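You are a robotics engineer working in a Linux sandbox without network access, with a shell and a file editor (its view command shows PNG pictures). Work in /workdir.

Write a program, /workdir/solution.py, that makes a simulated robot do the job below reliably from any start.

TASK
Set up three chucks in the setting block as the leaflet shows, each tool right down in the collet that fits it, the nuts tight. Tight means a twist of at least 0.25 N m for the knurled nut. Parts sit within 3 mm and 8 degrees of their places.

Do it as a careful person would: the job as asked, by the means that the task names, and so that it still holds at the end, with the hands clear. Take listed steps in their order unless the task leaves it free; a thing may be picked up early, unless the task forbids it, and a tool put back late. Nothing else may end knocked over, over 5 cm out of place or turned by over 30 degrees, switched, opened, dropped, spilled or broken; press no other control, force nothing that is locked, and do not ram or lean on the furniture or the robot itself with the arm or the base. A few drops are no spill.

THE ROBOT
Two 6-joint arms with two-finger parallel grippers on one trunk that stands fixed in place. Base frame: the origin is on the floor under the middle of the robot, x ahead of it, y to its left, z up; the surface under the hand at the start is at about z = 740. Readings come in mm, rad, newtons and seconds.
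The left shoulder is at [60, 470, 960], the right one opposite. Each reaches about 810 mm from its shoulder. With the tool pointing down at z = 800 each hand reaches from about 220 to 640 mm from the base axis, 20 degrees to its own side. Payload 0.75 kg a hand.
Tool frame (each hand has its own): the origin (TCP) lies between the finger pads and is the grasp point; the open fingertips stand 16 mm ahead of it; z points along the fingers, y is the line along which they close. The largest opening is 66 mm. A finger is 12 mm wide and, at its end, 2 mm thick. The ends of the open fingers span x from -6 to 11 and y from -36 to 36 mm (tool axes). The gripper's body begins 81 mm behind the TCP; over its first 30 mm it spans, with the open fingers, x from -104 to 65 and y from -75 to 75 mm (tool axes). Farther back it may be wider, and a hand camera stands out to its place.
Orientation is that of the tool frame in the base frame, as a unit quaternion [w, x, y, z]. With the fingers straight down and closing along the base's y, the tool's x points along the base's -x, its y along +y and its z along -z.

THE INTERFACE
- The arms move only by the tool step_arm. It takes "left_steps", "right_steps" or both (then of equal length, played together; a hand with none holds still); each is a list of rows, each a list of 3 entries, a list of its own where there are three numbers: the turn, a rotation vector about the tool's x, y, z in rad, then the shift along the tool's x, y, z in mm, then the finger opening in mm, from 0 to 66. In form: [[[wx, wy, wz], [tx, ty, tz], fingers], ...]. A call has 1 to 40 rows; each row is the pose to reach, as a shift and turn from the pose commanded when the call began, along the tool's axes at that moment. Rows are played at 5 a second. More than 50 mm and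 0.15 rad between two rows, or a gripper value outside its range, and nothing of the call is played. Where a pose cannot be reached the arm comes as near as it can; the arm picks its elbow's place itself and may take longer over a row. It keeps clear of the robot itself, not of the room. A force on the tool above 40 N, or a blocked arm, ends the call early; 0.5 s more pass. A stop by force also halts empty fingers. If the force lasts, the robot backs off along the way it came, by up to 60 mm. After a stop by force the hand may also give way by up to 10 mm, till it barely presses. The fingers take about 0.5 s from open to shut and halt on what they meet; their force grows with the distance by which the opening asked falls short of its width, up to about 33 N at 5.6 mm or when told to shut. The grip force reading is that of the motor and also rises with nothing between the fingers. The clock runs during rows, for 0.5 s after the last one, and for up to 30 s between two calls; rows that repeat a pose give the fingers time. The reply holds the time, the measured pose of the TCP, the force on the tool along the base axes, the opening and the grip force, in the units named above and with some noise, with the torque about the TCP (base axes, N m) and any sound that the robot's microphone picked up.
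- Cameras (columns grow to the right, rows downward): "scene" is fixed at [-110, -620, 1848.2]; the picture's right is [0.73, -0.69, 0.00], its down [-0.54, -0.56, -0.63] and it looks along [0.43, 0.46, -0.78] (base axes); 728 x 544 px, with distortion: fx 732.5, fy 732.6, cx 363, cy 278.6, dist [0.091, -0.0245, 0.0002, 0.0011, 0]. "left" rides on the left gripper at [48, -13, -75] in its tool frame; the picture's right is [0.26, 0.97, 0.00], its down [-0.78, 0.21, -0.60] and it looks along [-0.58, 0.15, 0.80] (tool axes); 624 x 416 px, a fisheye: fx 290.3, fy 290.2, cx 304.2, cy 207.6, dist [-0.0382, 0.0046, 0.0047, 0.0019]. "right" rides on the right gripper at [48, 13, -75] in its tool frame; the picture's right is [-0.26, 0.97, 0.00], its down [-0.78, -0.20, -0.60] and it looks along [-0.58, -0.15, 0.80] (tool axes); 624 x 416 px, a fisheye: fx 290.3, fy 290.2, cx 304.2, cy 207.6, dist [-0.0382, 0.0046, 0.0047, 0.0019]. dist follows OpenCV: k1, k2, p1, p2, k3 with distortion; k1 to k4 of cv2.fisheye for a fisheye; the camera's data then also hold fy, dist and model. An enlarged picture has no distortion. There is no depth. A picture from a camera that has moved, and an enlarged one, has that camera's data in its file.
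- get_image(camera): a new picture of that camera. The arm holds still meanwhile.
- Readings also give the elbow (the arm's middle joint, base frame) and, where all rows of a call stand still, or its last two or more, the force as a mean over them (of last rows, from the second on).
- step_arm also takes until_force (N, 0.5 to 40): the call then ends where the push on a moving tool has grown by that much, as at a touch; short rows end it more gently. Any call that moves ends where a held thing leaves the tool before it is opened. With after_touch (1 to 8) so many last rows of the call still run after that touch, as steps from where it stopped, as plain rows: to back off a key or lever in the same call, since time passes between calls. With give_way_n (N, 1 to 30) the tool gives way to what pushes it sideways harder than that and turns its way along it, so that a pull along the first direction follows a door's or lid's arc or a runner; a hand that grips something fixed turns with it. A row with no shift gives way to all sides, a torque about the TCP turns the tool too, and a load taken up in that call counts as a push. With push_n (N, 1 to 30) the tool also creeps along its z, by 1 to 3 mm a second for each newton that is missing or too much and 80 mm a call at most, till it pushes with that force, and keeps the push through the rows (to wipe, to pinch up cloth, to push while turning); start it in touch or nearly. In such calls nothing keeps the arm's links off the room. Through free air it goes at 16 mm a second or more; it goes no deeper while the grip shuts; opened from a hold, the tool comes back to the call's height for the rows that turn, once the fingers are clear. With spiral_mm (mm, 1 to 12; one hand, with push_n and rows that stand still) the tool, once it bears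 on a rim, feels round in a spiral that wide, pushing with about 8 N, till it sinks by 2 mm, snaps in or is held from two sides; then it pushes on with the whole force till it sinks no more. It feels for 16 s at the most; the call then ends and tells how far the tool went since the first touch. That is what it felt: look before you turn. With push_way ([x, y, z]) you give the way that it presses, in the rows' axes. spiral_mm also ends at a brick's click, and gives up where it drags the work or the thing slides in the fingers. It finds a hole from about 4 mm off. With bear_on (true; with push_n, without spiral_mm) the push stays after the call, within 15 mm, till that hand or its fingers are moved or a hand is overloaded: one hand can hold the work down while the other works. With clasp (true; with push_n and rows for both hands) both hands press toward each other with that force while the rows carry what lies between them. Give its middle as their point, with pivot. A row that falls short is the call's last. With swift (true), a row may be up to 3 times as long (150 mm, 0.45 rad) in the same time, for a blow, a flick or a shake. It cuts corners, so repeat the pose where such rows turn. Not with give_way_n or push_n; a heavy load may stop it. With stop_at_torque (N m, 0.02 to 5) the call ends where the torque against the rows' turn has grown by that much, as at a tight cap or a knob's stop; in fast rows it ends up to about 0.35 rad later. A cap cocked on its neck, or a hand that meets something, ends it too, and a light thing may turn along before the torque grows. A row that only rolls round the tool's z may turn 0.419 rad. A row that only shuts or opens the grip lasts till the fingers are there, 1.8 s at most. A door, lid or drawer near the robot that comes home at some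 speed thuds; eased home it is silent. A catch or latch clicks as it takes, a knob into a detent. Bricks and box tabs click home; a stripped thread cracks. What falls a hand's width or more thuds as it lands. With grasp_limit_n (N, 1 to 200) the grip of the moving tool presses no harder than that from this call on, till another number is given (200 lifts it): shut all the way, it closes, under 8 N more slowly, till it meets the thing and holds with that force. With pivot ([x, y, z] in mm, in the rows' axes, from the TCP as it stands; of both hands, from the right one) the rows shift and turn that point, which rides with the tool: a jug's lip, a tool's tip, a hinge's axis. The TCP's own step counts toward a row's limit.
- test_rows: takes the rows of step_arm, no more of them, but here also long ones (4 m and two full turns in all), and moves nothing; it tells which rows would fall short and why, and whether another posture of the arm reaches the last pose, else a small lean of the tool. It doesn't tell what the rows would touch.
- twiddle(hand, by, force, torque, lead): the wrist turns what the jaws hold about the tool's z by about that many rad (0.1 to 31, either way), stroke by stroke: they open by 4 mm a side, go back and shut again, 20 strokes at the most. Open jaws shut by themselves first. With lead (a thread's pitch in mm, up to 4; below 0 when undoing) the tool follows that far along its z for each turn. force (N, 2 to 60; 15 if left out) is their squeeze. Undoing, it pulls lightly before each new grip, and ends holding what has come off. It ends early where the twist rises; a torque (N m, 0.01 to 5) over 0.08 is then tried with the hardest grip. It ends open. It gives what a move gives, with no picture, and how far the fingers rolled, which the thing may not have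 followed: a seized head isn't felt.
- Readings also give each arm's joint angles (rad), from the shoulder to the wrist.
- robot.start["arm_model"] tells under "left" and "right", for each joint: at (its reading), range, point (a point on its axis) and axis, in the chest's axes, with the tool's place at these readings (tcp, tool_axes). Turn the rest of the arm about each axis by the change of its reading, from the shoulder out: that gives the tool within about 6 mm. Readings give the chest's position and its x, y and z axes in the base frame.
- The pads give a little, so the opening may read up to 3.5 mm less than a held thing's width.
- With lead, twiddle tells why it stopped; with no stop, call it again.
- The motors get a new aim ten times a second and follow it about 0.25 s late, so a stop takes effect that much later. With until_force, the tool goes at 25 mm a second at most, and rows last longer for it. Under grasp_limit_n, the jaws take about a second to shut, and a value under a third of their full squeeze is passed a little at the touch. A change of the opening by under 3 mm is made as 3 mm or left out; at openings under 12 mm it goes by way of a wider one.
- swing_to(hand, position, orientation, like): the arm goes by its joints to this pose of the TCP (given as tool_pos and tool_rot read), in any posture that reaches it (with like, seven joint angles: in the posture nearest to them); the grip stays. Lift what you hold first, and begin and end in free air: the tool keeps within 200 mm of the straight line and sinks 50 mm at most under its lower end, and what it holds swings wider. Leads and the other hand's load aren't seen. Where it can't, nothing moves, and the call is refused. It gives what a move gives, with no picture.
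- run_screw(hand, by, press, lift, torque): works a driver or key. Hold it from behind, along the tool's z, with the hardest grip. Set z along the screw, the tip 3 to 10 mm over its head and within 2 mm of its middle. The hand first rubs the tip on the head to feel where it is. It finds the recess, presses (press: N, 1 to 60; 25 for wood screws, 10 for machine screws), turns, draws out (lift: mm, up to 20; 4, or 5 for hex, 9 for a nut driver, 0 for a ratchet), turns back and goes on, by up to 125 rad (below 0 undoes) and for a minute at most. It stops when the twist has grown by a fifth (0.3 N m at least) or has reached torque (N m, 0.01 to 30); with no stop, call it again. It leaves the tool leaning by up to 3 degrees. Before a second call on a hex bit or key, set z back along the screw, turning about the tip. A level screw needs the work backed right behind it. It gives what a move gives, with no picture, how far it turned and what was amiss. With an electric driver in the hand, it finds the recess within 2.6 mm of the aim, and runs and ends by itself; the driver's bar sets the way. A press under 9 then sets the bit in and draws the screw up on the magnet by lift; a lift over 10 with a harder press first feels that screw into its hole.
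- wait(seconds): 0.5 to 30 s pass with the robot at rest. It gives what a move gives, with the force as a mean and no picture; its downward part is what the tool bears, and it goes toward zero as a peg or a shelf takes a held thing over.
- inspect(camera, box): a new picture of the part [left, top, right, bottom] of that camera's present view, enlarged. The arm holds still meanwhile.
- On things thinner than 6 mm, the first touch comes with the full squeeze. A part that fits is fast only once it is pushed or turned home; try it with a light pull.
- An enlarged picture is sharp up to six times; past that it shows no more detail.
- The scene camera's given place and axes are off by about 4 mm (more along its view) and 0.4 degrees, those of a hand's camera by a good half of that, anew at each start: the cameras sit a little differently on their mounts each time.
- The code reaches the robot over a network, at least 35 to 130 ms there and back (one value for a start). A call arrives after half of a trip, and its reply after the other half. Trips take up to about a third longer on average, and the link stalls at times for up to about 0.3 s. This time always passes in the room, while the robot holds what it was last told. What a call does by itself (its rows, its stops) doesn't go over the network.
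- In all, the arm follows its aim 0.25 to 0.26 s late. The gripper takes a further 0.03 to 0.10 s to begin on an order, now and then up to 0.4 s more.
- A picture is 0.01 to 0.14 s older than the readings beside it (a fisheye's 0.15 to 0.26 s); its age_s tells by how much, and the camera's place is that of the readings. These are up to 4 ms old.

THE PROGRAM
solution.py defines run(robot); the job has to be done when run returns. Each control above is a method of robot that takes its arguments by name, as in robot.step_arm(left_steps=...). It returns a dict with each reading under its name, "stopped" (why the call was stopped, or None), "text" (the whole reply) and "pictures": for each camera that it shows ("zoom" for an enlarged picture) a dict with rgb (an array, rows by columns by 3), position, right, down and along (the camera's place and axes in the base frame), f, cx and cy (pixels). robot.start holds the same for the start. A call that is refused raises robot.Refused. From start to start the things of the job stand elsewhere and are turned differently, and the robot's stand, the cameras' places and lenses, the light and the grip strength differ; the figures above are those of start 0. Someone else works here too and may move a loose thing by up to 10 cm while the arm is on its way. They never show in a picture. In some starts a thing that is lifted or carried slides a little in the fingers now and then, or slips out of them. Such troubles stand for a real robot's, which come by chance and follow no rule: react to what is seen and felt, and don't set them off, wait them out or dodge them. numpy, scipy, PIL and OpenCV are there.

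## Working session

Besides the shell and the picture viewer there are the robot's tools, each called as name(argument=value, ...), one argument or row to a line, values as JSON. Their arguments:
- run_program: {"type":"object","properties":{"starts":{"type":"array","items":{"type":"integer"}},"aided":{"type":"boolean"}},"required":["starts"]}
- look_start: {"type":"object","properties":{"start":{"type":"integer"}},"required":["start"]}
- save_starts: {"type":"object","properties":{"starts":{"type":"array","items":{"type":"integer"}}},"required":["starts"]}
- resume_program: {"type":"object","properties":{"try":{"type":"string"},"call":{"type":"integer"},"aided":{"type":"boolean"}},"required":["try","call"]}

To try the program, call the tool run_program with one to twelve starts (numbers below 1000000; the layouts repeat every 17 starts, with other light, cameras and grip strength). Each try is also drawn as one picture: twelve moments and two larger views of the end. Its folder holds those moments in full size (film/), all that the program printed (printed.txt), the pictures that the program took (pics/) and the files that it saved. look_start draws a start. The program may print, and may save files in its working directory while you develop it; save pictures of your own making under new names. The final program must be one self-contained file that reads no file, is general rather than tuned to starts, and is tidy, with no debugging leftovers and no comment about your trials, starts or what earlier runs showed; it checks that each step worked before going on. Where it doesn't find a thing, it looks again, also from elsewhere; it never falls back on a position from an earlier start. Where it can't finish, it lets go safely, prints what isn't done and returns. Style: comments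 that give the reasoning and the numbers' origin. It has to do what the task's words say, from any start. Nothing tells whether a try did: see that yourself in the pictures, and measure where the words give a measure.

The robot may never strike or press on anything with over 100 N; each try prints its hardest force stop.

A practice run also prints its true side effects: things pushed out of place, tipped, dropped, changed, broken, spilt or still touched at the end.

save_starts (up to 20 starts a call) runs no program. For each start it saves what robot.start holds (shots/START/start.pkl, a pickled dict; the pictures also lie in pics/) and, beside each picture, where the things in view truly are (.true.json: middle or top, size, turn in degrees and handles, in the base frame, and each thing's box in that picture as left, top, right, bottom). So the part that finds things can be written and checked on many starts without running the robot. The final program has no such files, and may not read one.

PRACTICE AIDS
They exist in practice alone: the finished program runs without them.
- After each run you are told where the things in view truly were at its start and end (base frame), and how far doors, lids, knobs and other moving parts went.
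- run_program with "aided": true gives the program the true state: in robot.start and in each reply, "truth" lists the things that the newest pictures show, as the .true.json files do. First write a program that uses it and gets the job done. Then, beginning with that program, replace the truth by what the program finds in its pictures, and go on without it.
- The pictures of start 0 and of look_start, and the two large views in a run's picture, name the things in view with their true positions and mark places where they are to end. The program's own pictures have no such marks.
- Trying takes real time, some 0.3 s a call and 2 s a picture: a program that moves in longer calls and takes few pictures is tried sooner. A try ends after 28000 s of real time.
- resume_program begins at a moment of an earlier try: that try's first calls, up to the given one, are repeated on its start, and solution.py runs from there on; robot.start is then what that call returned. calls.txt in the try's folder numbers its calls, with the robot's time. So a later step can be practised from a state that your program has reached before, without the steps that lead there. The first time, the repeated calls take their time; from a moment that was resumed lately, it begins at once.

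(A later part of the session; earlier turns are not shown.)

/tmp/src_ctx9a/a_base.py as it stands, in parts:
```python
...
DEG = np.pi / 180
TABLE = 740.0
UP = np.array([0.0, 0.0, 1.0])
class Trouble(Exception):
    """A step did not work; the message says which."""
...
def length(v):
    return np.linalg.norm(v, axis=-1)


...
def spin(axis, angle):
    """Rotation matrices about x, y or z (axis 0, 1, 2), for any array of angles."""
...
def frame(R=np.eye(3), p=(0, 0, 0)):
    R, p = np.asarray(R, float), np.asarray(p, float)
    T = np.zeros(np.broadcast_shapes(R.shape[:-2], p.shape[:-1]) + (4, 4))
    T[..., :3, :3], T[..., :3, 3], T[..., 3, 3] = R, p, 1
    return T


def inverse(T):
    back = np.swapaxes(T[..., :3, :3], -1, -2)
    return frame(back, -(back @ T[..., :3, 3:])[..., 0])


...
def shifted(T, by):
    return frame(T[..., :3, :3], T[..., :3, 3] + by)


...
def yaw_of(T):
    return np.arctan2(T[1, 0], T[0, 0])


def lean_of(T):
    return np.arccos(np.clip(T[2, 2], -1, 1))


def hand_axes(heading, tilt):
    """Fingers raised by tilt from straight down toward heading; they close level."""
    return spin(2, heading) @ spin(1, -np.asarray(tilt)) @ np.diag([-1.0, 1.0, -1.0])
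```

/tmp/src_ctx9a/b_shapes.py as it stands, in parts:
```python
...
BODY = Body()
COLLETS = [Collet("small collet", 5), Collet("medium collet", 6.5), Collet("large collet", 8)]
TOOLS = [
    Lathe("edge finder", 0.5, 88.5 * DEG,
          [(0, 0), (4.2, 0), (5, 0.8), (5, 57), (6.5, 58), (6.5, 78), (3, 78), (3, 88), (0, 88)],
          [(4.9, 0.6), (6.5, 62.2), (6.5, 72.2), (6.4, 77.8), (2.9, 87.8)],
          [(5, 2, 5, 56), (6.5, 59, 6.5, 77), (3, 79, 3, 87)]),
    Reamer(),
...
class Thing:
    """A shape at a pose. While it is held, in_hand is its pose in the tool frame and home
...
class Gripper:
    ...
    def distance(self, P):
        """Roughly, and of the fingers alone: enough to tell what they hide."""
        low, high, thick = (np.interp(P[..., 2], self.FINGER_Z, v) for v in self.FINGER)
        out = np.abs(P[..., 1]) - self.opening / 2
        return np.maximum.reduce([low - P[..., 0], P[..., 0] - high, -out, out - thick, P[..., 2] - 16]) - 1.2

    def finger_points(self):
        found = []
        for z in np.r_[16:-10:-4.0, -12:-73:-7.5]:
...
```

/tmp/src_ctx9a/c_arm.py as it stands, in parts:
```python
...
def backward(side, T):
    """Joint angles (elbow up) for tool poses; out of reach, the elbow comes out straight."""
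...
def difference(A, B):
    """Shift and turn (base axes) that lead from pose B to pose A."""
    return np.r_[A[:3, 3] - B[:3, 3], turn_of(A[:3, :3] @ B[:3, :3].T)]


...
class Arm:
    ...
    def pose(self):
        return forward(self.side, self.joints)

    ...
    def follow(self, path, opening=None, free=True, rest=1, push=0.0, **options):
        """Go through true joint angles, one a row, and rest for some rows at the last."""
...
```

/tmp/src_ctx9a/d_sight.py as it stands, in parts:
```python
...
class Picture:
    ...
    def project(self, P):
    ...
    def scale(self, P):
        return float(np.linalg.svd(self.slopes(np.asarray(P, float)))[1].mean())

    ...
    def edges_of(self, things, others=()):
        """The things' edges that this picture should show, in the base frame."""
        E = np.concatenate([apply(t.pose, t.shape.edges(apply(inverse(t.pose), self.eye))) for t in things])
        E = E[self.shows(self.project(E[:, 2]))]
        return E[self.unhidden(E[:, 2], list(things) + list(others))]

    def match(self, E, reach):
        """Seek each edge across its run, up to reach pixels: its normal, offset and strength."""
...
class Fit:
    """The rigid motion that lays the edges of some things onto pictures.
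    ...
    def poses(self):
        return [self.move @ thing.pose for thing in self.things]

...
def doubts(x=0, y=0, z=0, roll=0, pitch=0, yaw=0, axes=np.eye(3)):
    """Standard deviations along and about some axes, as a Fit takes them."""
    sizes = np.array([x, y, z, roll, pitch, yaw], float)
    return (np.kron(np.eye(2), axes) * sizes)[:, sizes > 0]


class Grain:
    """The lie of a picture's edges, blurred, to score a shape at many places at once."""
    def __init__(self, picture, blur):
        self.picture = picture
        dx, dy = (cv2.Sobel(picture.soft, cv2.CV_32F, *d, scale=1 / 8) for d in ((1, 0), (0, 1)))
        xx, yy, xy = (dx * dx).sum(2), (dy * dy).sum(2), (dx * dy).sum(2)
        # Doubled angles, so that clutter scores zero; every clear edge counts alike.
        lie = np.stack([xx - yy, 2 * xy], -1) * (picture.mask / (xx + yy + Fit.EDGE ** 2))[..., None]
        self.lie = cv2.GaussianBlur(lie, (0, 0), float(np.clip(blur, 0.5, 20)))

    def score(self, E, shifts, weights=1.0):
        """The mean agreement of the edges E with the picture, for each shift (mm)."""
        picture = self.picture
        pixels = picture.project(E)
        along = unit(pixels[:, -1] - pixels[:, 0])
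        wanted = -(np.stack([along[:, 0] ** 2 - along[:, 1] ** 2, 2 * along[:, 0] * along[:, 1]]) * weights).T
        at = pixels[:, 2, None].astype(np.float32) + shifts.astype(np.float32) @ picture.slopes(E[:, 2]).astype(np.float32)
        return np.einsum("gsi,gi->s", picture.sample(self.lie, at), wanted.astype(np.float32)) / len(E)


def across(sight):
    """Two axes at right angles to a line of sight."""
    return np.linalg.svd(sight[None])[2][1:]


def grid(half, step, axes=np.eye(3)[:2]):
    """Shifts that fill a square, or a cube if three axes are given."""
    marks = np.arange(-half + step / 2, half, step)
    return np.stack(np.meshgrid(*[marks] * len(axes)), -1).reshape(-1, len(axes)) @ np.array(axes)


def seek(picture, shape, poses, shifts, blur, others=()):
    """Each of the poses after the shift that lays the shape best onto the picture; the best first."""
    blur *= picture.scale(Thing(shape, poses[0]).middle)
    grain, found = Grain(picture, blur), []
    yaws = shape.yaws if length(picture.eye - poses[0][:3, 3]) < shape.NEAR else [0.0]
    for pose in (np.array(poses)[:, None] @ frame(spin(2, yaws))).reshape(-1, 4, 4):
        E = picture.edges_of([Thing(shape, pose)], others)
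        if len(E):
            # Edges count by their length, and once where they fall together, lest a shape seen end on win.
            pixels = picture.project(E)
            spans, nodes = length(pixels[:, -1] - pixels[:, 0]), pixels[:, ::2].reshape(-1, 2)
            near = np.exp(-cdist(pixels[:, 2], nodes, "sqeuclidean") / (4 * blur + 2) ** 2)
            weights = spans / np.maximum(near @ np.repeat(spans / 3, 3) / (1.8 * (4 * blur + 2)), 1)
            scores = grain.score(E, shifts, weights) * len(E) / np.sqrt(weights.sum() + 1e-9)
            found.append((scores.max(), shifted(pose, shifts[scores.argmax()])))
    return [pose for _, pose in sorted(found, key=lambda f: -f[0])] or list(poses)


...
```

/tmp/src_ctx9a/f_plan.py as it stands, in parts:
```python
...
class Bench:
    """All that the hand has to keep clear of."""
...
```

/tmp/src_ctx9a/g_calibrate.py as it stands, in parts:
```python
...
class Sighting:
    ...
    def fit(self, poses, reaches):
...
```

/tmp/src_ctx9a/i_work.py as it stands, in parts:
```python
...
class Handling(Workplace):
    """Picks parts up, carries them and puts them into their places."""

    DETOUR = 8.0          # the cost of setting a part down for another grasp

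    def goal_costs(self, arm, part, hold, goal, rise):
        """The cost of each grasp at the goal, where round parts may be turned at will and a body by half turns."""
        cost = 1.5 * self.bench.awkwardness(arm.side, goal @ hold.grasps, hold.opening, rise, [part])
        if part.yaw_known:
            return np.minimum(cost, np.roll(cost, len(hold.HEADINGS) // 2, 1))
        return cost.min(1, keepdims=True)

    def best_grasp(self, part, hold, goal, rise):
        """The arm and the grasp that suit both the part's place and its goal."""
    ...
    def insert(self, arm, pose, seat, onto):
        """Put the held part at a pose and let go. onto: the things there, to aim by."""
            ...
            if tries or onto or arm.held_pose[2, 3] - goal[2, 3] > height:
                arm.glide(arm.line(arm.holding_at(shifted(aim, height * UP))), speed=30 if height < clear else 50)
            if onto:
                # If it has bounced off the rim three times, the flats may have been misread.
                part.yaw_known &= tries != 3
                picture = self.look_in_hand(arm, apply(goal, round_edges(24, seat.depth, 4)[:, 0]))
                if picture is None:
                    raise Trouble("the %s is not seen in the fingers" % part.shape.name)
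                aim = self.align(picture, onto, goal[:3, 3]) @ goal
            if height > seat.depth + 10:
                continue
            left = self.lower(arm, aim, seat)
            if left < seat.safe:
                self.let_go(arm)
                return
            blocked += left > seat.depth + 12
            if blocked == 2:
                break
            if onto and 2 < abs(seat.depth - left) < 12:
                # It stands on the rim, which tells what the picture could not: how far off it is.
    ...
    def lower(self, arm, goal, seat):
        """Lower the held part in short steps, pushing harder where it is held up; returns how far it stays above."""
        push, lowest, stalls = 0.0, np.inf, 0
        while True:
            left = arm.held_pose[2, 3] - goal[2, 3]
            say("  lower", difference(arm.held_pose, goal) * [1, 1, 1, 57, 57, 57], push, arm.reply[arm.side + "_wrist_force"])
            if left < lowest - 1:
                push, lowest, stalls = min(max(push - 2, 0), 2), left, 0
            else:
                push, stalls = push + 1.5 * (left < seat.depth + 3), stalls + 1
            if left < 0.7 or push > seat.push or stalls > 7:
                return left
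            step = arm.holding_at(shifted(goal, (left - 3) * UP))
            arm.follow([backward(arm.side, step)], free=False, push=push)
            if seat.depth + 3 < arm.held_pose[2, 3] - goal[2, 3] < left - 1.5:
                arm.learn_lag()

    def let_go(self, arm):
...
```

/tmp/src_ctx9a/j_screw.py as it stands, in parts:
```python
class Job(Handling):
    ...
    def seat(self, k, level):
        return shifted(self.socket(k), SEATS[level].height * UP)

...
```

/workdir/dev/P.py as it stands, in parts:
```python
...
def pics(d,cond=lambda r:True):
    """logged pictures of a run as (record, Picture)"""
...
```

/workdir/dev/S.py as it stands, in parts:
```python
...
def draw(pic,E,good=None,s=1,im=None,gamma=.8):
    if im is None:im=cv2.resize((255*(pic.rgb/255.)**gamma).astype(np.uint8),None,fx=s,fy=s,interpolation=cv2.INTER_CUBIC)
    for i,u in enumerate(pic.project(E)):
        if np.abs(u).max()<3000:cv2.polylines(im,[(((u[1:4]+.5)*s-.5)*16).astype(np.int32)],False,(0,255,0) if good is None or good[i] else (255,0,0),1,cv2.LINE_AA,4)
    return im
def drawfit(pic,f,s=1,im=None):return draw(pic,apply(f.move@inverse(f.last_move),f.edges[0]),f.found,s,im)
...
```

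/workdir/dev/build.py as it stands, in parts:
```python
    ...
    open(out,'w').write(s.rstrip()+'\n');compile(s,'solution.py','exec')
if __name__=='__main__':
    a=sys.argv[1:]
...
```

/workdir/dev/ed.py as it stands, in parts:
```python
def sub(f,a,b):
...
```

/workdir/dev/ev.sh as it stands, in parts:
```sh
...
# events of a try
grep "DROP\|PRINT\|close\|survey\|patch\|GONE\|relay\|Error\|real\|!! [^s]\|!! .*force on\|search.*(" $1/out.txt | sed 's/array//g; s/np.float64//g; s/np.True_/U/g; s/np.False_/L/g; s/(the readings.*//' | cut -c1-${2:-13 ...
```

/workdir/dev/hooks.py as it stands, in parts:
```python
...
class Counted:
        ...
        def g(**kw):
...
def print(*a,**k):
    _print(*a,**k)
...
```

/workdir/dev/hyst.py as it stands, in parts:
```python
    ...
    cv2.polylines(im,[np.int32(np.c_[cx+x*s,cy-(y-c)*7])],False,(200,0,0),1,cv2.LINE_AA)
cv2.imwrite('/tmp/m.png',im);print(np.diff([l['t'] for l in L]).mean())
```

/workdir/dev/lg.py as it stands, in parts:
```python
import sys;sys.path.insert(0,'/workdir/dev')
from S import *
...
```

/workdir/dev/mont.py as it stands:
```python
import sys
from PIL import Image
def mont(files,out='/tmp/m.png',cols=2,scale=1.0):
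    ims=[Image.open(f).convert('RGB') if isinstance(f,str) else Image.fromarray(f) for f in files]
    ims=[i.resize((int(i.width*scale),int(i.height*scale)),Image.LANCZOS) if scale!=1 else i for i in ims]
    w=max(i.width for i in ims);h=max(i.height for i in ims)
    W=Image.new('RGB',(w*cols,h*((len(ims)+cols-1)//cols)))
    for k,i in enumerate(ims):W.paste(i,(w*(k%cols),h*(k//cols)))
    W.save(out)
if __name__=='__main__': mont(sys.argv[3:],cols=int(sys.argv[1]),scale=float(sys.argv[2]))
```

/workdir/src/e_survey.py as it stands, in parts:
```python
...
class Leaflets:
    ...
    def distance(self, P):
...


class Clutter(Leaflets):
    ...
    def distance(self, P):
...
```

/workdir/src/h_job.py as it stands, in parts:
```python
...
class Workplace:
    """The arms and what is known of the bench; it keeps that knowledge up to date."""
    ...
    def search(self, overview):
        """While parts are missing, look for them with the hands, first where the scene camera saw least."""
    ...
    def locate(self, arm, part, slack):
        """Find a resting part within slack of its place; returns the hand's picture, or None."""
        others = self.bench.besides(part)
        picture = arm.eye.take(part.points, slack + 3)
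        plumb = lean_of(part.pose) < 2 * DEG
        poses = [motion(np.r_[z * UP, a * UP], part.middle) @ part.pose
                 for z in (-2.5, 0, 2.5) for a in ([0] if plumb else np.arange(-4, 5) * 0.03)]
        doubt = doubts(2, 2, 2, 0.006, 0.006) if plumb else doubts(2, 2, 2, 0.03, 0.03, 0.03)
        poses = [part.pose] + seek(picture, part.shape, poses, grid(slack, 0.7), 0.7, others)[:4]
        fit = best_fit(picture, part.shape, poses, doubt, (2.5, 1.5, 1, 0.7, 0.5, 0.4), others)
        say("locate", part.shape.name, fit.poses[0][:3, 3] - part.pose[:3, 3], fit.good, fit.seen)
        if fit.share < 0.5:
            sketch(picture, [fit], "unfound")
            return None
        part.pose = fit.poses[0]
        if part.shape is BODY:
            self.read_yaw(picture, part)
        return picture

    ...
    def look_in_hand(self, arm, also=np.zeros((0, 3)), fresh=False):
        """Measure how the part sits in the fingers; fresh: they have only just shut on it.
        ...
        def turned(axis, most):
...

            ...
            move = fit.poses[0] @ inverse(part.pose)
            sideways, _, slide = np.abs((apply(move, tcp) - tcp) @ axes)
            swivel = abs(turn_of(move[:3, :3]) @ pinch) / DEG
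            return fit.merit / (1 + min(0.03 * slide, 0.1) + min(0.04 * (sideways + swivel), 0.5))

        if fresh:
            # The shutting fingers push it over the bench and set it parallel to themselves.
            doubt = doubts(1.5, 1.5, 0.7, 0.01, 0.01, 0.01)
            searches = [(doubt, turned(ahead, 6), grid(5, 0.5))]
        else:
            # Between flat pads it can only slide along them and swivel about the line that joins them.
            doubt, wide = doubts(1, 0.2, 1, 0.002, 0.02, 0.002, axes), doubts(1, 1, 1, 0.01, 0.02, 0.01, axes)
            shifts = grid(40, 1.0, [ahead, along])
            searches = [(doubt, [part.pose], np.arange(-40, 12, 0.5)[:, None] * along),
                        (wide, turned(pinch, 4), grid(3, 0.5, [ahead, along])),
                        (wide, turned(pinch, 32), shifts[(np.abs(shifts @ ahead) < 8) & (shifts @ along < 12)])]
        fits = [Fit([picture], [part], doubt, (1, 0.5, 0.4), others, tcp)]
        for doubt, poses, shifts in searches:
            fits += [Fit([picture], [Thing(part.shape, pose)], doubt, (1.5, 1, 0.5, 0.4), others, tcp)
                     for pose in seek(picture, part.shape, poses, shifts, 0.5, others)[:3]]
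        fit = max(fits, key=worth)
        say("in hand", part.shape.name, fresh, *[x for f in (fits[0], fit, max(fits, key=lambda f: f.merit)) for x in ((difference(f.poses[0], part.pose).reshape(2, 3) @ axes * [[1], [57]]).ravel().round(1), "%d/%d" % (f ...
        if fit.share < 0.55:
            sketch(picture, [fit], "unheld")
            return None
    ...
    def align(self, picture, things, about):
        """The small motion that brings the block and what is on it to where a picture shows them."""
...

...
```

```bash
cd /workdir; cat > /tmp/e13.py <<'EOF'
import sys;sys.path.insert(0,'/workdir/dev')
from ed import sub
sub('src/b_shapes.py','''        out = np.abs(P[..., 1]) - self.opening / 2
        return np.maximum.reduce([low - P[..., 0], P[..., 0] - high, -out, out - thick, P[..., 2] - 16]) - 1.2
''','''        out = np.abs(P[..., 1]) - self.opening / 2
        # Behind the tips, the inner faces draw back from each other.
        inner = 1.5 + 0.08 * (16 - P[..., 2])
        return np.maximum.reduce([low - P[..., 0], P[..., 0] - high, inner - out, out - thick, P[..., 2] - 16]) - 1.2
''')
EOF
python3 /tmp/e13.py; cat > dev/tin.py <<'EOF'
# replay look_in_hand on logged pictures
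from P import *
import re,types
def cases(d):
    N={int(m[1]):(m[2]=='True',l.strip()) for l in open(d+'/out.txt') if (m:=re.match(r'\[(\d+) \d+\] in hand .*? (True|False) ',l))}
    for r,p in pics(d,lambda r:r['n'] in N and r['cam']!='scene'):
        if r['held']:yield r,p,N[r['n']]
def replay(r,p,fresh):
    W=Workplace.__new__(Workplace);W.bench=Bench(r['T']);t=r['held'];t.in_hand=inverse(r['tool'])@t.pose;t.yaw_known=True
    arm=types.SimpleNamespace(held=t,pose=r['tool'],held_pose=t.pose.copy(),eye=types.SimpleNamespace(take=lambda *a:p),gap=r['gap'])
    return W.look_in_hand(arm,fresh=fresh)
if __name__=='__main__':
    import S
    def say(*a):print('   NEW',*a)
    S.say=say;S.sketch=lambda *a:None
    for d in sys.argv[2:]:
        for r,p,(fresh,l) in cases(d):
            if re.search(sys.argv[1],l):print(d[-2:],l[:230]);replay(r,p,fresh)
EOF
cd dev; python3 tin.py '(finder|reamer|bar) True|^\[(103|105|267) ' ../runs/039_start5[0346] | cut -c1-200
```

```text
50 [103 210] in hand chuck body True [ 0.2 -0.2  0.2 -0.2 -0.  -0. ] 38/94 [ 3.5  0.  -0.1 -1.9 -0.1  0. ] 46/91 [ 3.5  0.  -0.1 -1.9 -0.1  0. ] 46/91
   NEW in hand chuck body True [ 0.2 -0.2  0.2 -0.2 -0.  -0. ] 42/102 [ 2.5  1.7  0.1 -0.4  0.2 -0.2] 50/99 [ 2.5  1.7  0.1 -0.4  0.2 -0.2] 50/99
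50 [105 211] in hand chuck body False [ 0.7  0.1  0.1  0.  -0.1  0.1] 30/96 [-0.5  0.   1.   0.   0.1  0.2] 42/96 [ 5.3  0.1  1.7  0.1  0.3 -0.3] 43/94
   NEW in hand chuck body False [ 0.7  0.1  0.1  0.  -0.1  0.1] 33/105 [-0.6  0.1  0.9  0.   0.2  0.2] 44/104 [ 2.8  0.3 -2.2  0.3  5.5 -0.6] 50/104
50 [343 490] in hand edge finder True [-0.1 -0.2 -0.  -0.   0.   0. ] 1/17 [3.  1.  0.1 0.  0.  0. ] 19/21 [3.  1.  0.1 0.  0.  0. ] 19/21
   NEW in hand edge finder True [-0.  -0.2 -0.  -0.1  0.   0. ] 14/62 [ 3.9  0.8  0.2 -0.1  0.   0. ] 38/55 [ 3.9  0.8  0.2 -0.1  0.   0. ] 38/55
50 [367 520] in hand edge finder True [ 0.   0.3 -0.   0.1 -0.  -0. ] 10/19 [ 2.9 -1.6  0.1 -2.   0.   0. ] 16/18 [ 2.9 -1.6  0.1 -2.   0.   0. ] 16/18
   NEW in hand edge finder True [ 0.1  0.3 -0.  -0.  -0.  -0. ] 21/55 [ 3.4 -1.7 -0.1 -1.9  0.1  0. ] 45/55 [ 3.4 -1.7 -0.1 -1.9  0.1  0. ] 45/55
50 [418 577] in hand reamer True [-0.2 -0.4 -0.  -0.2  0.  -0.1] 20/22 [-0.2 -0.4 -0.  -0.2  0.  -0.1] 20/22 [-0.2 -0.4 -0.  -0.2  0.  -0.1] 20/22
   NEW in hand reamer True [-0.5 -0.4  0.4 -0.3  0.1  0.1] 39/55 [ 0.4 -0.7  0.3 -0.5  0.1  9.5] 47/54 [ 0.4 -0.7  0.3 -0.5  0.1  9.5] 47/54
50 [461 625] in hand test bar True [ 0.1 -0.   0.1 -0.   0.   0. ] 6/14 [ 0.2  1.3  0.  -0.1  0.  -0. ] 15/21 [ 0.2  1.3  0.  -0.1  0.  -0. ] 15/21
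   NEW in hand test bar True [-0.1 -0.   0.2 -0.   0.   0. ] 14/30 [ 0.4  1.2 -0.  -0.1  0.  -0. ] 22/29 [ 0.4  1.2 -0.  -0.1  0.  -0. ] 22/29
53 [267 427] in hand large collet False [ 0.4  0.1  0.3  0.  -0.4  0. ] 58/80 [ 0.2  0.2  0.8  0.2 -1.4  0. ] 65/80 [ 0.2  0.2  0.8  0.2 -1.4  0. ] 65/80
   NEW in hand large collet False [ 0.2  0.1  0.5  0.  -0.3  0. ] 66/87 [ 0.2  0.2  0.8  0.2 -1.2  0. ] 71/87 [ 0.2  0.2  0.8  0.2 -1.2  0. ] 71/87
53 [302 465] in hand edge finder True [ 0.1 -0.1  0.3  0.1  0.  -0. ] 15/17 [ 1.8  1.1  0.2  2.   0.  -0. ] 17/17 [ 1.8  1.1  0.2  2.   0.  -0. ] 17/17
   NEW in hand edge finder True [-0.2 -0.   0.3  0.   0.   0. ] 39/55 [0.9 1.3 0.3 1.8 0.  0. ] 46/55 [0.9 1.3 0.3 1.8 0.  0. ] 46/55
53 [343 510] in hand reamer True [ 0.8  0.5  0.2  0.1 -0.1  0. ] 16/18 [ 1.2  1.8 -0.   1.9 -0.4 30.1] 19/20 [ 1.2  1.8 -0.   1.9 -0.4 30.1] 19/20
   NEW in hand reamer True [ 0.1  0.3  0.5  0.4 -0.  -0.1] 28/41 [ 1.2  1.5 -0.1  1.4 -0.4 50.1] 35/40 [ 1.2  1.5 -0.1  1.4 -0.4 50.1] 35/40
53 [431 648] in hand reamer True [ 0.4  0.5 -0.1  0.2 -0.1  0. ] 18/31 [-2.4  1.8 -0.   0.1  0.1 40.4] 33/38 [-2.4  1.8 -0.   0.1  0.1 40.4] 33/38
   NEW in hand reamer True [ 0.6  0.5 -0.1  0.1 -0.1  0.4] 26/60 [-0.2  1.4 -0.1  0.1  0.1 20.3] 50/62 [-2.4  1.7 -0.1 -0.1  0.3 38.9] 56/71
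53 [470 690] in hand test bar True [ 0.2 -0.6  0.1  0.  -0.   0. ] 13/15 [1.3 0.5 0.4 1.9 0.  0. ] 14/15 [1.3 0.5 0.4 1.9 0.  0. ] 14/15
   NEW in hand test bar True [ 0.4 -0.6  0.1  0.1 -0.   0. ] 21/29 [ 0.6 -0.5  0.   0.3 -0.   0. ] 25/30 [ 0.6 -0.5  0.   0.3 -0.   0. ] 25/30
54 [265 400] in hand edge finder True [ 0.   0.1  0.3  0.   0.  -0. ] 8/19 [ 3.4 -0.5  0.4  1.9  0.   0. ] 16/17 [ 4.3 -1.9  0.3  0.1 -0.   0. ] 16/17
   NEW in hand edge finder True [0.1 0.3 0.4 0.1 0.  0. ] 26/46 [ 1.2 -0.3  0.6  1.7  0.   0. ] 50/55 [ 1.2 -0.3  0.6  1.7  0.   0. ] 50/55
54 [267 402] in hand edge finder False [ 0.1  0.  -0.   0.  -0.   0. ] 19/38 [-25.3   0.3  16.5   0.1  25.8  -0. ] 23/31 [-25.3   0.3  16.5   0.1  25.8  -0. ] 23/31
   NEW in hand edge finder False [-0.1  0.   0.1  0.  -0.   0. ] 36/76 [-5.4 -0.3 -0.2 -0.2  2.1  0. ] 41/76 [-5.4 -0.3 -0.2 -0.2  2.1  0. ] 41/76
54 [309 478] in hand edge finder True [ 0.3  0.4 -0.8  0.1 -0.2  0. ] 13/42 [ 0.1 -1.5 -0.8 -0.4 -0.   0. ] 37/39 [ 0.1 -1.5 -0.8 -0.4 -0.   0. ] 37/39
   NEW in hand edge finder True [ 0.3  0.1 -0.8  0.2 -0.1 -0. ] 26/69 [ 0.2 -1.6 -0.9 -0.5  0.   0. ] 69/75 [ 0.2 -1.6 -0.9 -0.5  0.   0. ] 69/75
54 [346 524] in hand reamer True [ 0.5 -0.8  0.1  0.1 -0.  -0.2] 22/23 [ 0.5 -0.8  0.1  0.1 -0.  -0.2] 22/23 [ 0.5 -0.8  0.1  0.1 -0.  -0.2] 22/23
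   NEW in hand reamer True [-0.4  0.5  0.3  0.1  0.  -0.4] 21/40 [ 0.1 -0.7  0.3  0.2 -0.1  0.4] 42/43 [ 0.1 -0.7  0.3  0.2 -0.1  0.4] 42/43
54 [406 639] in hand reamer True [-0.1 -0.5  0.1  0.1 -0.  -0. ] 31/42 [-0.2 -1.2 -0.2 -0.5  0.  19.9] 39/40 [-0.3 -1.2 -0.1 -0.5 -0.1 39.8] 40/40
   NEW in hand reamer True [ 0.2 -0.7 -0.1 -0.6  0.   0.1] 39/60 [-0.3 -1.3 -0.2 -0.7  0.  27.9] 61/62 [-0.3 -1.3 -0.2 -0.7  0.  27.9] 61/62
54 [447 689] in hand test bar True [ 0.6 -0.5  0.4 -0.  -0.  -0. ] 17/18 [ 0.6 -0.5  0.4 -0.  -0.  -0. ] 17/18 [ 0.6 -0.5  0.4 -0.  -0.  -0. ] 17/18
   NEW in hand test bar True [ 0.4 -0.4  0.5 -0.1 -0.   0. ] 31/33 [ 0.4 -0.4  0.5 -0.1 -0.   0. ] 31/33 [ 0.4 -0.4  0.5 -0.1 -0.   0. ] 31/33
56 [396 522] in hand edge finder True [0.1 0.4 0.  0.  0.  0. ] 4/16 [-0.7  1.3 -0.  -0.1 -0.  -0. ] 16/17 [-0.7  1.3 -0.  -0.1 -0.  -0. ] 16/17
   NEW in hand edge finder True [ 0.2  0.3 -0.1  0.  -0.   0. ] 18/66 [-0.6  0.  -0.2 -1.6 -0.1  0. ] 60/63 [-0.6  0.  -0.2 -1.6 -0.1  0. ] 60/63
56 [420 552] in hand edge finder True [ 0.   0.7  0.  -0.   0.   0. ] 15/18 [-1.8  1.  -0.1 -0.1 -0.1 -0. ] 20/20 [-1.8  1.  -0.1 -0.1 -0.1 -0. ] 20/20
   NEW in hand edge finder True [0.1 0.8 0.1 0.1 0.  0. ] 38/66 [-1.5  1.  -0.5 -0.  -0.  -0. ] 60/62 [-1.5  1.  -0.5 -0.  -0.  -0. ] 60/62
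56 [455 598] in hand reamer True [-0.2  0.  -0.1 -0.  -0.   0.1] 18/22 [-0.2  0.  -0.1 -0.  -0.   0.1] 18/22 [-0.2  0.  -0.1 -0.  -0.   0.1] 18/22
   NEW in hand reamer True [-0.  -0.2 -0.4 -0.4 -0.  -0.2] 40/62 [-2.2  0.3 -0.2 -0.4  0.3 10. ] 54/61 [-2.2  0.3 -0.2 -0.4  0.3 10. ] 54/61
56 [495 646] in hand test bar True [-0.1  0.5 -0.2  0.  -0.   0. ] 18/21 [-0.1  0.5 -0.2  0.  -0.   0. ] 18/21 [-0.1  0.5 -0.2  0.  -0.   0. ] 18/21
   NEW in hand test bar True [-0.1  0.6 -0.3  0.2 -0.1  0. ] 27/30 [-0.1  0.6 -0.3  0.2 -0.1  0. ] 27/30 [-0.1  0.6 -0.3  0.2 -0.1  0. ] 27/30
```

```bash
cd /workdir/dev; cat > /tmp/v.py <<'EOF'
import sys;sys.path.insert(0,'/workdir/dev')
from tin import *
import S
ims=[]
def sk(p,f,name):ims.append(drawfit(p,f[0]))
S.sketch=sk;S.say=print
for r,p,(fresh,l) in cases('/workdir/runs/039_start50'):
    if r['n'] in (103,105):
        t=r['held'];p0=t.pose.copy();replay(r,p,fresh);best=None
        for dx in np.arange(-4,4.1,2):
            for dy in np.arange(-4,4.1,1):
                f=Fit([p],[Thing(BODY,shifted(p0,(dx,dy,0)))],doubts(1.5,1.5,1,.01,.01,.01),(1.5,1,.5,.4))
                if not best or f.merit>best.merit:best=f
        print(best.good,best.seen,difference(best.poses[0],p0));ims.append(drawfit(p,best))
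print([i.shape for i in ims]);cv2.imwrite('/tmp/m.png',np.vstack([np.hstack(ims[:2]),np.hstack(ims[2:4])])[...,::-1])
EOF
python3 /tmp/v.py
```

```text
in hand chuck body True [ 0.2 -0.2  0.2 -0.2 -0.  -0. ] 42/102 [ 2.5  1.7  0.1 -0.4  0.2 -0.2] 50/99 [ 2.5  1.7  0.1 -0.4  0.2 -0.2] 50/99
60 100 [ 0.4   2.49  0.32 -0.01 -0.01  0.01]
in hand chuck body False [ 0.7  0.1  0.1  0.  -0.1  0.1] 33/105 [-0.6  0.1  0.9  0.   0.2  0.2] 44/104 [ 2.8  0.3 -2.2  0.3  5.5 -0.6] 50/104
85 100 [-0.91  1.08  0.94 -0.01 -0.01  0.01]
[(624, 624, 3), (624, 624, 3), (624, 624, 3), (624, 624, 3)]
```

View /tmp/m.png

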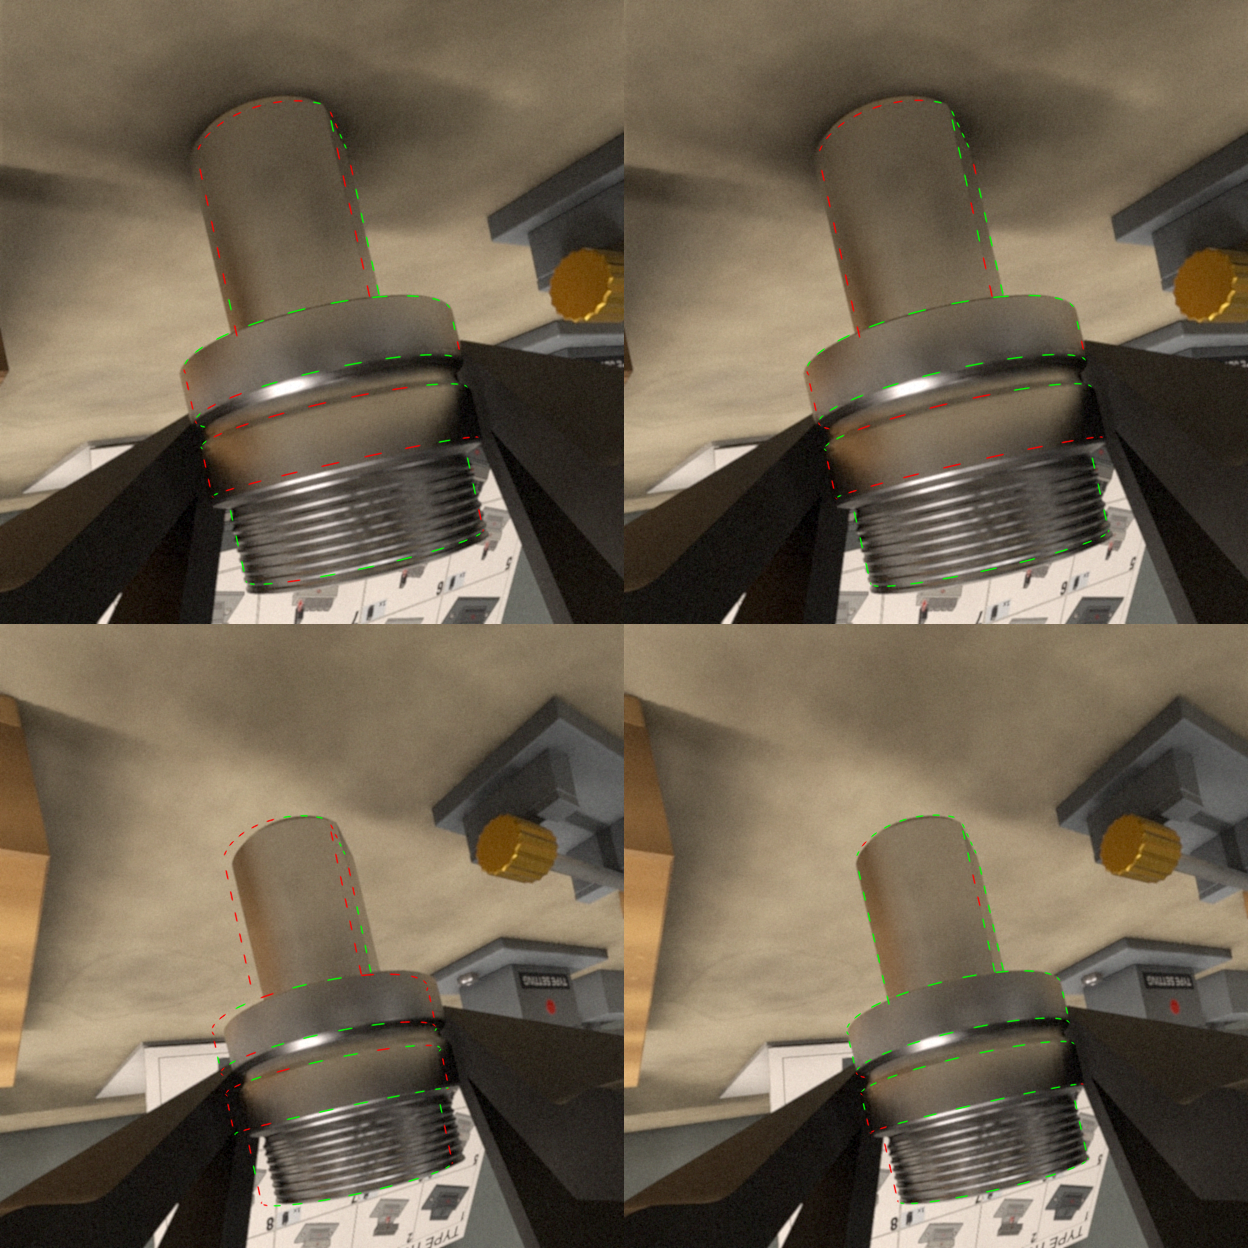

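```bash
cd /workdir; cat > /tmp/e14.py <<'EOF'
import sys;sys.path.insert(0,'/workdir/dev')
from ed import sub
h='src/h_job.py';w='src/i_work.py'
sub(h,'''            searches = [(doubt, turned(ahead, 6), grid(5, 0.5))]
''','''            searches = [(doubt, turned(ahead, 6), grid(5, 0.5) + z * UP) for z in (-1, 0, 1)]
''')
sub(h,'''                        (wide, turned(pinch, 4), grid(3, 0.5, [ahead, along])),
''','''                        (wide, turned(pinch, 4), grid(3, 0.5, [ahead, along])),
                        (wide, turned(ahead, 2), grid(3, 0.6, [ahead, pinch, along])),
''')
sub(h,'''        part.pose = fit.poses[0]
        if part.shape is BODY and not part.yaw_known:
''','''        # A round part's turn about its axis is of no account, and must not make the hand swing round.
        part.pose = fit.poses[0] if part.shape is BODY else turned_like(fit.poses[0], part.pose)
        if part.shape is BODY and not part.yaw_known:
''')
sub('src/a_base.py','''def hand_axes(''','''def turned_like(T, other):
    """The pose T, turned about its own z to be as like another as may be."""
    return T @ frame(spin(2, yaw_of(inverse(T) @ other)))


def hand_axes(''')
sub(w,'''                push, stalls = push + 1.5 * (left < seat.depth + 3), stalls + 1
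''','''                # Above the rim it is most likely the joints' friction; 0.5 N aims about 1 mm deeper.
                push, stalls = push + (1.5 if left < seat.depth + 3 else 0.5), stalls + 1
''')
sub(w,'''            arm.follow([backward(arm.side, step)], free=False, push=push)
''','''            arm.follow([backward(arm.side, step)], free=False, push=push)
            if length((arm.pose - step)[:2, 3]) > 15:
                raise Trouble("the %s arm does not follow" % arm.side)
''')
sub(w,'''                aim = self.align(picture, onto, goal[:3, 3]) @ goal
''','''                aim = self.align(picture, onto, goal[:3, 3]) @ goal
                # The flats have under 2 degrees of play, so after a miss they are tried to either side.
                aim = aim @ frame(spin(2, (part.shape is BODY) * self.TRIAL_TURNS[tries] * DEG))
''')
sub(w,'''    DETOUR = 8.0          # the cost of setting a part down for another grasp
''','''    DETOUR = 8.0          # the cost of setting a part down for another grasp
    TRIAL_TURNS = (0, 0, 2.5, 0, -2.5, 5, -5, 0, 0)
''')
sub('src/d_sight.py','''def seek(picture, shape, poses, shifts, blur, others=()):
    """Each of the poses after the shift that lays the shape best onto the picture; the best first."""
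    blur *= picture.scale(Thing(shape, poses[0]).middle)
    grain, found = Grain(picture, blur), []
    yaws = shape.yaws if length(picture.eye - poses[0][:3, 3]) < shape.NEAR else [0.0]
    for pose in (np.array(poses)[:, None] @ frame(spin(2, yaws))).reshape(-1, 4, 4):
        E = picture.edges_of([Thing(shape, pose)], others)
        if len(E):
            # Edges count by their length, and once where they fall together, lest a shape seen end on win.
            pixels = picture.project(E)
            spans, nodes = length(pixels[:, -1] - pixels[:, 0]), pixels[:, ::2].reshape(-1, 2)
            near = np.exp(-cdist(pixels[:, 2], nodes, "sqeuclidean") / (4 * blur + 2) ** 2)
            weights = spans / np.maximum(near @ np.repeat(spans / 3, 3) / (1.8 * (4 * blur + 2)), 1)
            scores = grain.score(E, shifts, weights) * len(E) / np.sqrt(weights.sum() + 1e-9)
            found.append((scores.max(), shifted(pose, shifts[scores.argmax()])))
    return [pose for _, pose in sorted(found, key=lambda f: -f[0])] or list(poses)
''','''def seek(picture, shape, poses, shifts, blur, others=()):
    """Each of the poses after the shift that lays the shape best onto the picture; the best first."""
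    grain, found = Grain(picture, blur * picture.scale(Thing(shape, poses[0]).middle)), []
    yaws = shape.yaws if length(picture.eye - poses[0][:3, 3]) < shape.NEAR else [0.0]
    for pose in (np.array(poses)[:, None] @ frame(spin(2, yaws))).reshape(-1, 4, 4):
        scores = grain.evidence(Thing(shape, pose), shifts, others)
        found.append((scores.max(), shifted(pose, shifts[scores.argmax()])))
    return [pose for _, pose in sorted(found, key=lambda f: -f[0])]
''')
sub('src/d_sight.py','''        self.picture = picture
        dx, dy =''','''        self.picture, self.blur = picture, float(np.clip(blur, 0.5, 20))
        dx, dy =''')
sub('src/d_sight.py','''        self.lie = cv2.GaussianBlur(lie, (0, 0), float(np.clip(blur, 0.5, 20)))
''','''        self.lie = cv2.GaussianBlur(lie, (0, 0), self.blur)
''')
sub('src/d_sight.py','''wanted.astype(np.float32)) / len(E)
''','''wanted.astype(np.float32)) / len(E)

    def evidence(self, thing, shifts, others=()):
        """A score for each shift of a thing that can be compared between its poses."""
        E, width = self.picture.edges_of([thing], others), 4 * self.blur + 2
        if not len(E):
            return np.zeros(len(shifts))
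        # Edges count by their length, and once where they fall together, lest a shape seen end on win.
        pixels = self.picture.project(E)
        spans, nodes = length(pixels[:, -1] - pixels[:, 0]), pixels[:, ::2].reshape(-1, 2)
        near = np.exp(-cdist(pixels[:, 2], nodes, "sqeuclidean") / width ** 2)
        weights = spans / np.maximum(near @ np.repeat(spans / 3, 3) / (1.8 * width), 1)
        return self.score(E, shifts, weights) * len(E) / np.sqrt(weights.sum() + 1e-9)
''')
EOF
python3 /tmp/e14.py; cd dev;  python3 tin.py '^\[(103|105|267) ' ../runs/039_start5[04] | cut -c1-200
cat > tfall.py <<'EOF'
from P import *
def directions(shape):
    step = 5 / np.hypot(shape.radius, shape.height / 2)
    return np.concatenate([spin(2, np.linspace(0, 2 * np.pi, 1 + int(2 * np.pi * np.sin(lean) / step), False)) @ spin(1, lean) for lean in np.linspace(0, np.pi, 1+2*int(np.pi / step/2+.5))])
def outline_mask(picture,things,mask):
    for thing in things:
        outline = cv2.convexHull(np.int32(picture.project(thing.points).clip(-9999,9999)))
        cv2.fillConvexPoly(mask, outline, 0);cv2.polylines(mask, [outline], True, 0, 9)
    return mask
def fallen(pictures,shape,spot,things,half=40,blur=1.3,step=2.5):
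    marks=np.arange(-half-55,half+56,step);levels=np.arange(0,90,2.0)
    P=np.stack(np.meshgrid(marks+spot[0],marks+spot[1],levels+TABLE-3,indexing='ij'),-1)
    floor=((Bench(things).distance(P.reshape(-1,3)).reshape(P.shape[:3])<-2.5)*levels).max(-1)+TABLE
    grains=[]
    for p in pictures:
        p=copy(p);p.mask=outline_mask(p,[t for t in things if isinstance(t.shape,Lathe)],np.ones(p.rgb.shape[:2],np.uint8));grains.append(Grain(p,blur*p.scale(spot)))
    flat=grid(half,step);found=[]
    for R in directions(shape):
        points=(shape.points-shape.height/2*UP)@R.T
        cell=np.rint((flat[:,None,:2]+points[:,:2]-marks[0])/step).astype(int)
        z=(floor[cell[...,0],cell[...,1]]-points[:,2]).max(1)
        shifts=flat+(z-spot[2])[:,None]*UP
        thing=Thing(shape,frame(R,spot-R[:,2]*shape.height/2))
        s=sum(g.evidence(thing,shifts)/np.sqrt(g.picture.scale(spot)) for g in grains)
        found.append((s.max(),shifted(thing.pose,shifts[s.argmax()])))
    found.sort(key=lambda f:-f[0]);return found
CASES=[('038_start46',(235,237),BODY,(505,9,765)),('038_start46',(250,252),BODY,(507,-11,765)),('038_start48',(332,334),COLLETS[1],(453,39,765)),('038_start48',(469,471),COLLETS[1],(451,39,765)),
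 ('038_start46',(131,134),BODY,(441,-37,765)),('038_start46',(137,139),BODY,(449,21,765)),('038_start48',(353,355),COLLETS[1],(445,-167,765)),('038_start48',(342,344),COLLETS[1],(371,25,765)),('038_start47',(287,289),COLLETS[1],(515,111,765)),('038_start46',(246,248),BODY,(483,-93,765)),('039_start53',(420,422),TOOLS[1],(503,-61,765))]
if __name__=='__main__':
    ims=[]
    for d,ns,shape,spot in CASES:
        RP=list(pics('/workdir/runs/'+d,lambda r:r['n'] in ns and r['cam']!='scene'));ps=[p for r,p in RP];things=RP[0][0]['T'];t0=time.time()
        F=fallen(ps,shape,np.array(spot,float),things);t1=time.time()
        fits=[Fit(ps,[Thing(shape,p)],doubts(2,2,2,.05,.05,.05),(3,2,1.5,1,.6,.5),things) for _,p in F[:25]]
        k=max(range(25),key=lambda k:fits[k].merit);f=fits[k]
        print(d,ns,len(F),'rank',k,np.round([F[0][0],F[k][0],F[24][0]],2),f.thing.middle,round(lean_of(f.poses[0])/DEG),f.good,f.seen,'%.2f'%f.share,'%.0f %.0f s'%(t1-t0,time.time()-t1),flush=True)
        for p in ps:ims.append(cv2.resize(draw(p,p.edges_of([f.thing],things)),(400,400)))
    ims+=[ims[0]*0]*(-len(ims)%4);cv2.imwrite('/tmp/m.png',np.vstack([np.hstack(ims[i:i+4]) for i in range(0,len(ims),4)])[...,::-1])
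EOF
python3 tfall.py
```

```text
50 [103 210] in hand chuck body True [ 0.2 -0.2  0.2 -0.2 -0.  -0. ] 38/94 [ 3.5  0.  -0.1 -1.9 -0.1  0. ] 46/91 [ 3.5  0.  -0.1 -1.9 -0.1  0. ] 46/91
   NEW in hand chuck body True [ 0.2 -0.2  0.2 -0.2 -0.  -0. ] 42/102 [ 0.1  1.5  1.  -0.8  0.1  0.6] 86/100 [ 0.1  1.5  1.  -0.8  0.1  0.6] 86/100
50 [105 211] in hand chuck body False [ 0.7  0.1  0.1  0.  -0.1  0.1] 30/96 [-0.5  0.   1.   0.   0.1  0.2] 42/96 [ 5.3  0.1  1.7  0.1  0.3 -0.3] 43/94
   NEW in hand chuck body False [ 0.7  0.1  0.1  0.  -0.1  0.1] 33/105 [ 0.1  1.4  0.9 -0.8  0.   0.4] 83/100 [ 0.1  1.4  0.9 -0.8  0.   0.4] 83/100
54 [267 402] in hand edge finder False [ 0.1  0.  -0.   0.  -0.   0. ] 19/38 [-25.3   0.3  16.5   0.1  25.8  -0. ] 23/31 [-25.3   0.3  16.5   0.1  25.8  -0. ] 23/31
   NEW in hand edge finder False [-0.1  0.   0.1  0.  -0.   0. ] 36/76 [-0.6 -1.8  0.1 -2.1 -0.5 -0. ] 68/76 [-0.6 -1.8  0.1 -2.1 -0.5 -0. ] 68/76
038_start46 (235, 237) 760 rank 0 [6.69 6.69 4.41] [495.73   5.88 761.27] 92 144 221 0.65 10 1 s
038_start46 (250, 252) 760 rank 0 [6.58 6.58 4.38] [496.15   6.5  760.8 ] 92 138 218 0.63 10 1 s
038_start48 (332, 334) 335 rank 23 [3.3  2.36 2.36] [451.84  34.76 757.73] 67 59 122 0.48 4 1 s
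038_start48 (469, 471) 335 rank 2 [3.21 3.16 2.38] [457.15  30.94 755.53] 80 59 131 0.45 4 1 s
038_start46 (131, 134) 760 rank 14 [3.01 2.48 2.34] [478.62  -9.89 786.22] 143 67 236 0.28 14 2 s
038_start46 (137, 139) 760 rank 0 [6.18 6.18 3.62] [456.63  16.52 760.45] 73 147 200 0.73 13 1 s
038_start48 (353, 355) 335 rank 10 [1.58 1.43 1.32] [ 483.38 -130.59  810.83] 134 46 159 0.29 4 1 s
038_start48 (342, 344) 335 rank 17 [1.78 1.45 1.44] [407.44  38.33 777.16] 113 30 126 0.24 4 1 s
038_start47 (287, 289) 335 rank 7 [3.77 2.86 2.53] [551.63  81.27 837.32] 101 51 158 0.32 4 1 s
038_start46 (246, 248) 760 rank 16 [3.58 2.79 2.67] [504.17 -99.31 789.69] 97 46 249 0.18 14 2 s
039_start53 (420, 422) 1175 rank 1 [6.34 6.31 4.85] [498.59 -65.6  797.55] 1 95 158 0.60 17 1 s
```

```bash
cd /workdir; ls; wc -l src/*.py; cat dev/build.py; ls dev
```

```text
dev
pics
runs
shots
solution.py
src
start0
   117 src/a_base.py
   302 src/b_shapes.py
   306 src/c_arm.py
   332 src/d_sight.py
   243 src/e_survey.py
   139 src/f_plan.py
    91 src/g_calibrate.py
   339 src/h_job.py
   263 src/i_work.py
   172 src/j_screw.py
  2304 total
import sys,glob,base64,zlib
def build(extra=None,cp=None,out='/workdir/solution.py',dev=True):
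    s=''.join(open(f).read() for f in sorted(glob.glob('/workdir/src/*.py')))
    if dev:s+='\n\n'+open('/workdir/dev/hooks.py').read()
    if cp:s+='\nCP=zlib.decompress(base64.b64decode(%r))\n'%base64.b64encode(zlib.compress(open(cp,'rb').read()))
    elif dev:s+='\nCP=None\n'
    for e in extra or ():s+='\n\n'+open(e).read()
    open(out,'w').write(s.rstrip()+'\n');compile(s,'solution.py','exec')
if __name__=='__main__':
    a=sys.argv[1:]
    if a and a[0]=='final':build(dev=False)
    else:build([x for x in a if x.endswith('.py')],([x for x in a if x.endswith('.pkl')]+[None])[0])
P.py
S.py
build.py
bundle.py
cal1.py
cal2.py
cal3.py
ed.py
ev.sh
hooks.py
hyst.py
lay.py
lg.py
lib0.py
mont.py
mos.py
ms.py
plot.py
prof.py
sag.py
tfall.py
tin.py
tsur.py
util.py
vis0.py
x1.py
x10.py
x11.py
x12.py
x13.py
x14.py
x2.py
x3.py
x30.py
x31.py
x4.py
x5.py
x6.py
x7.py
x8.py
x9.py
xlib.py
```

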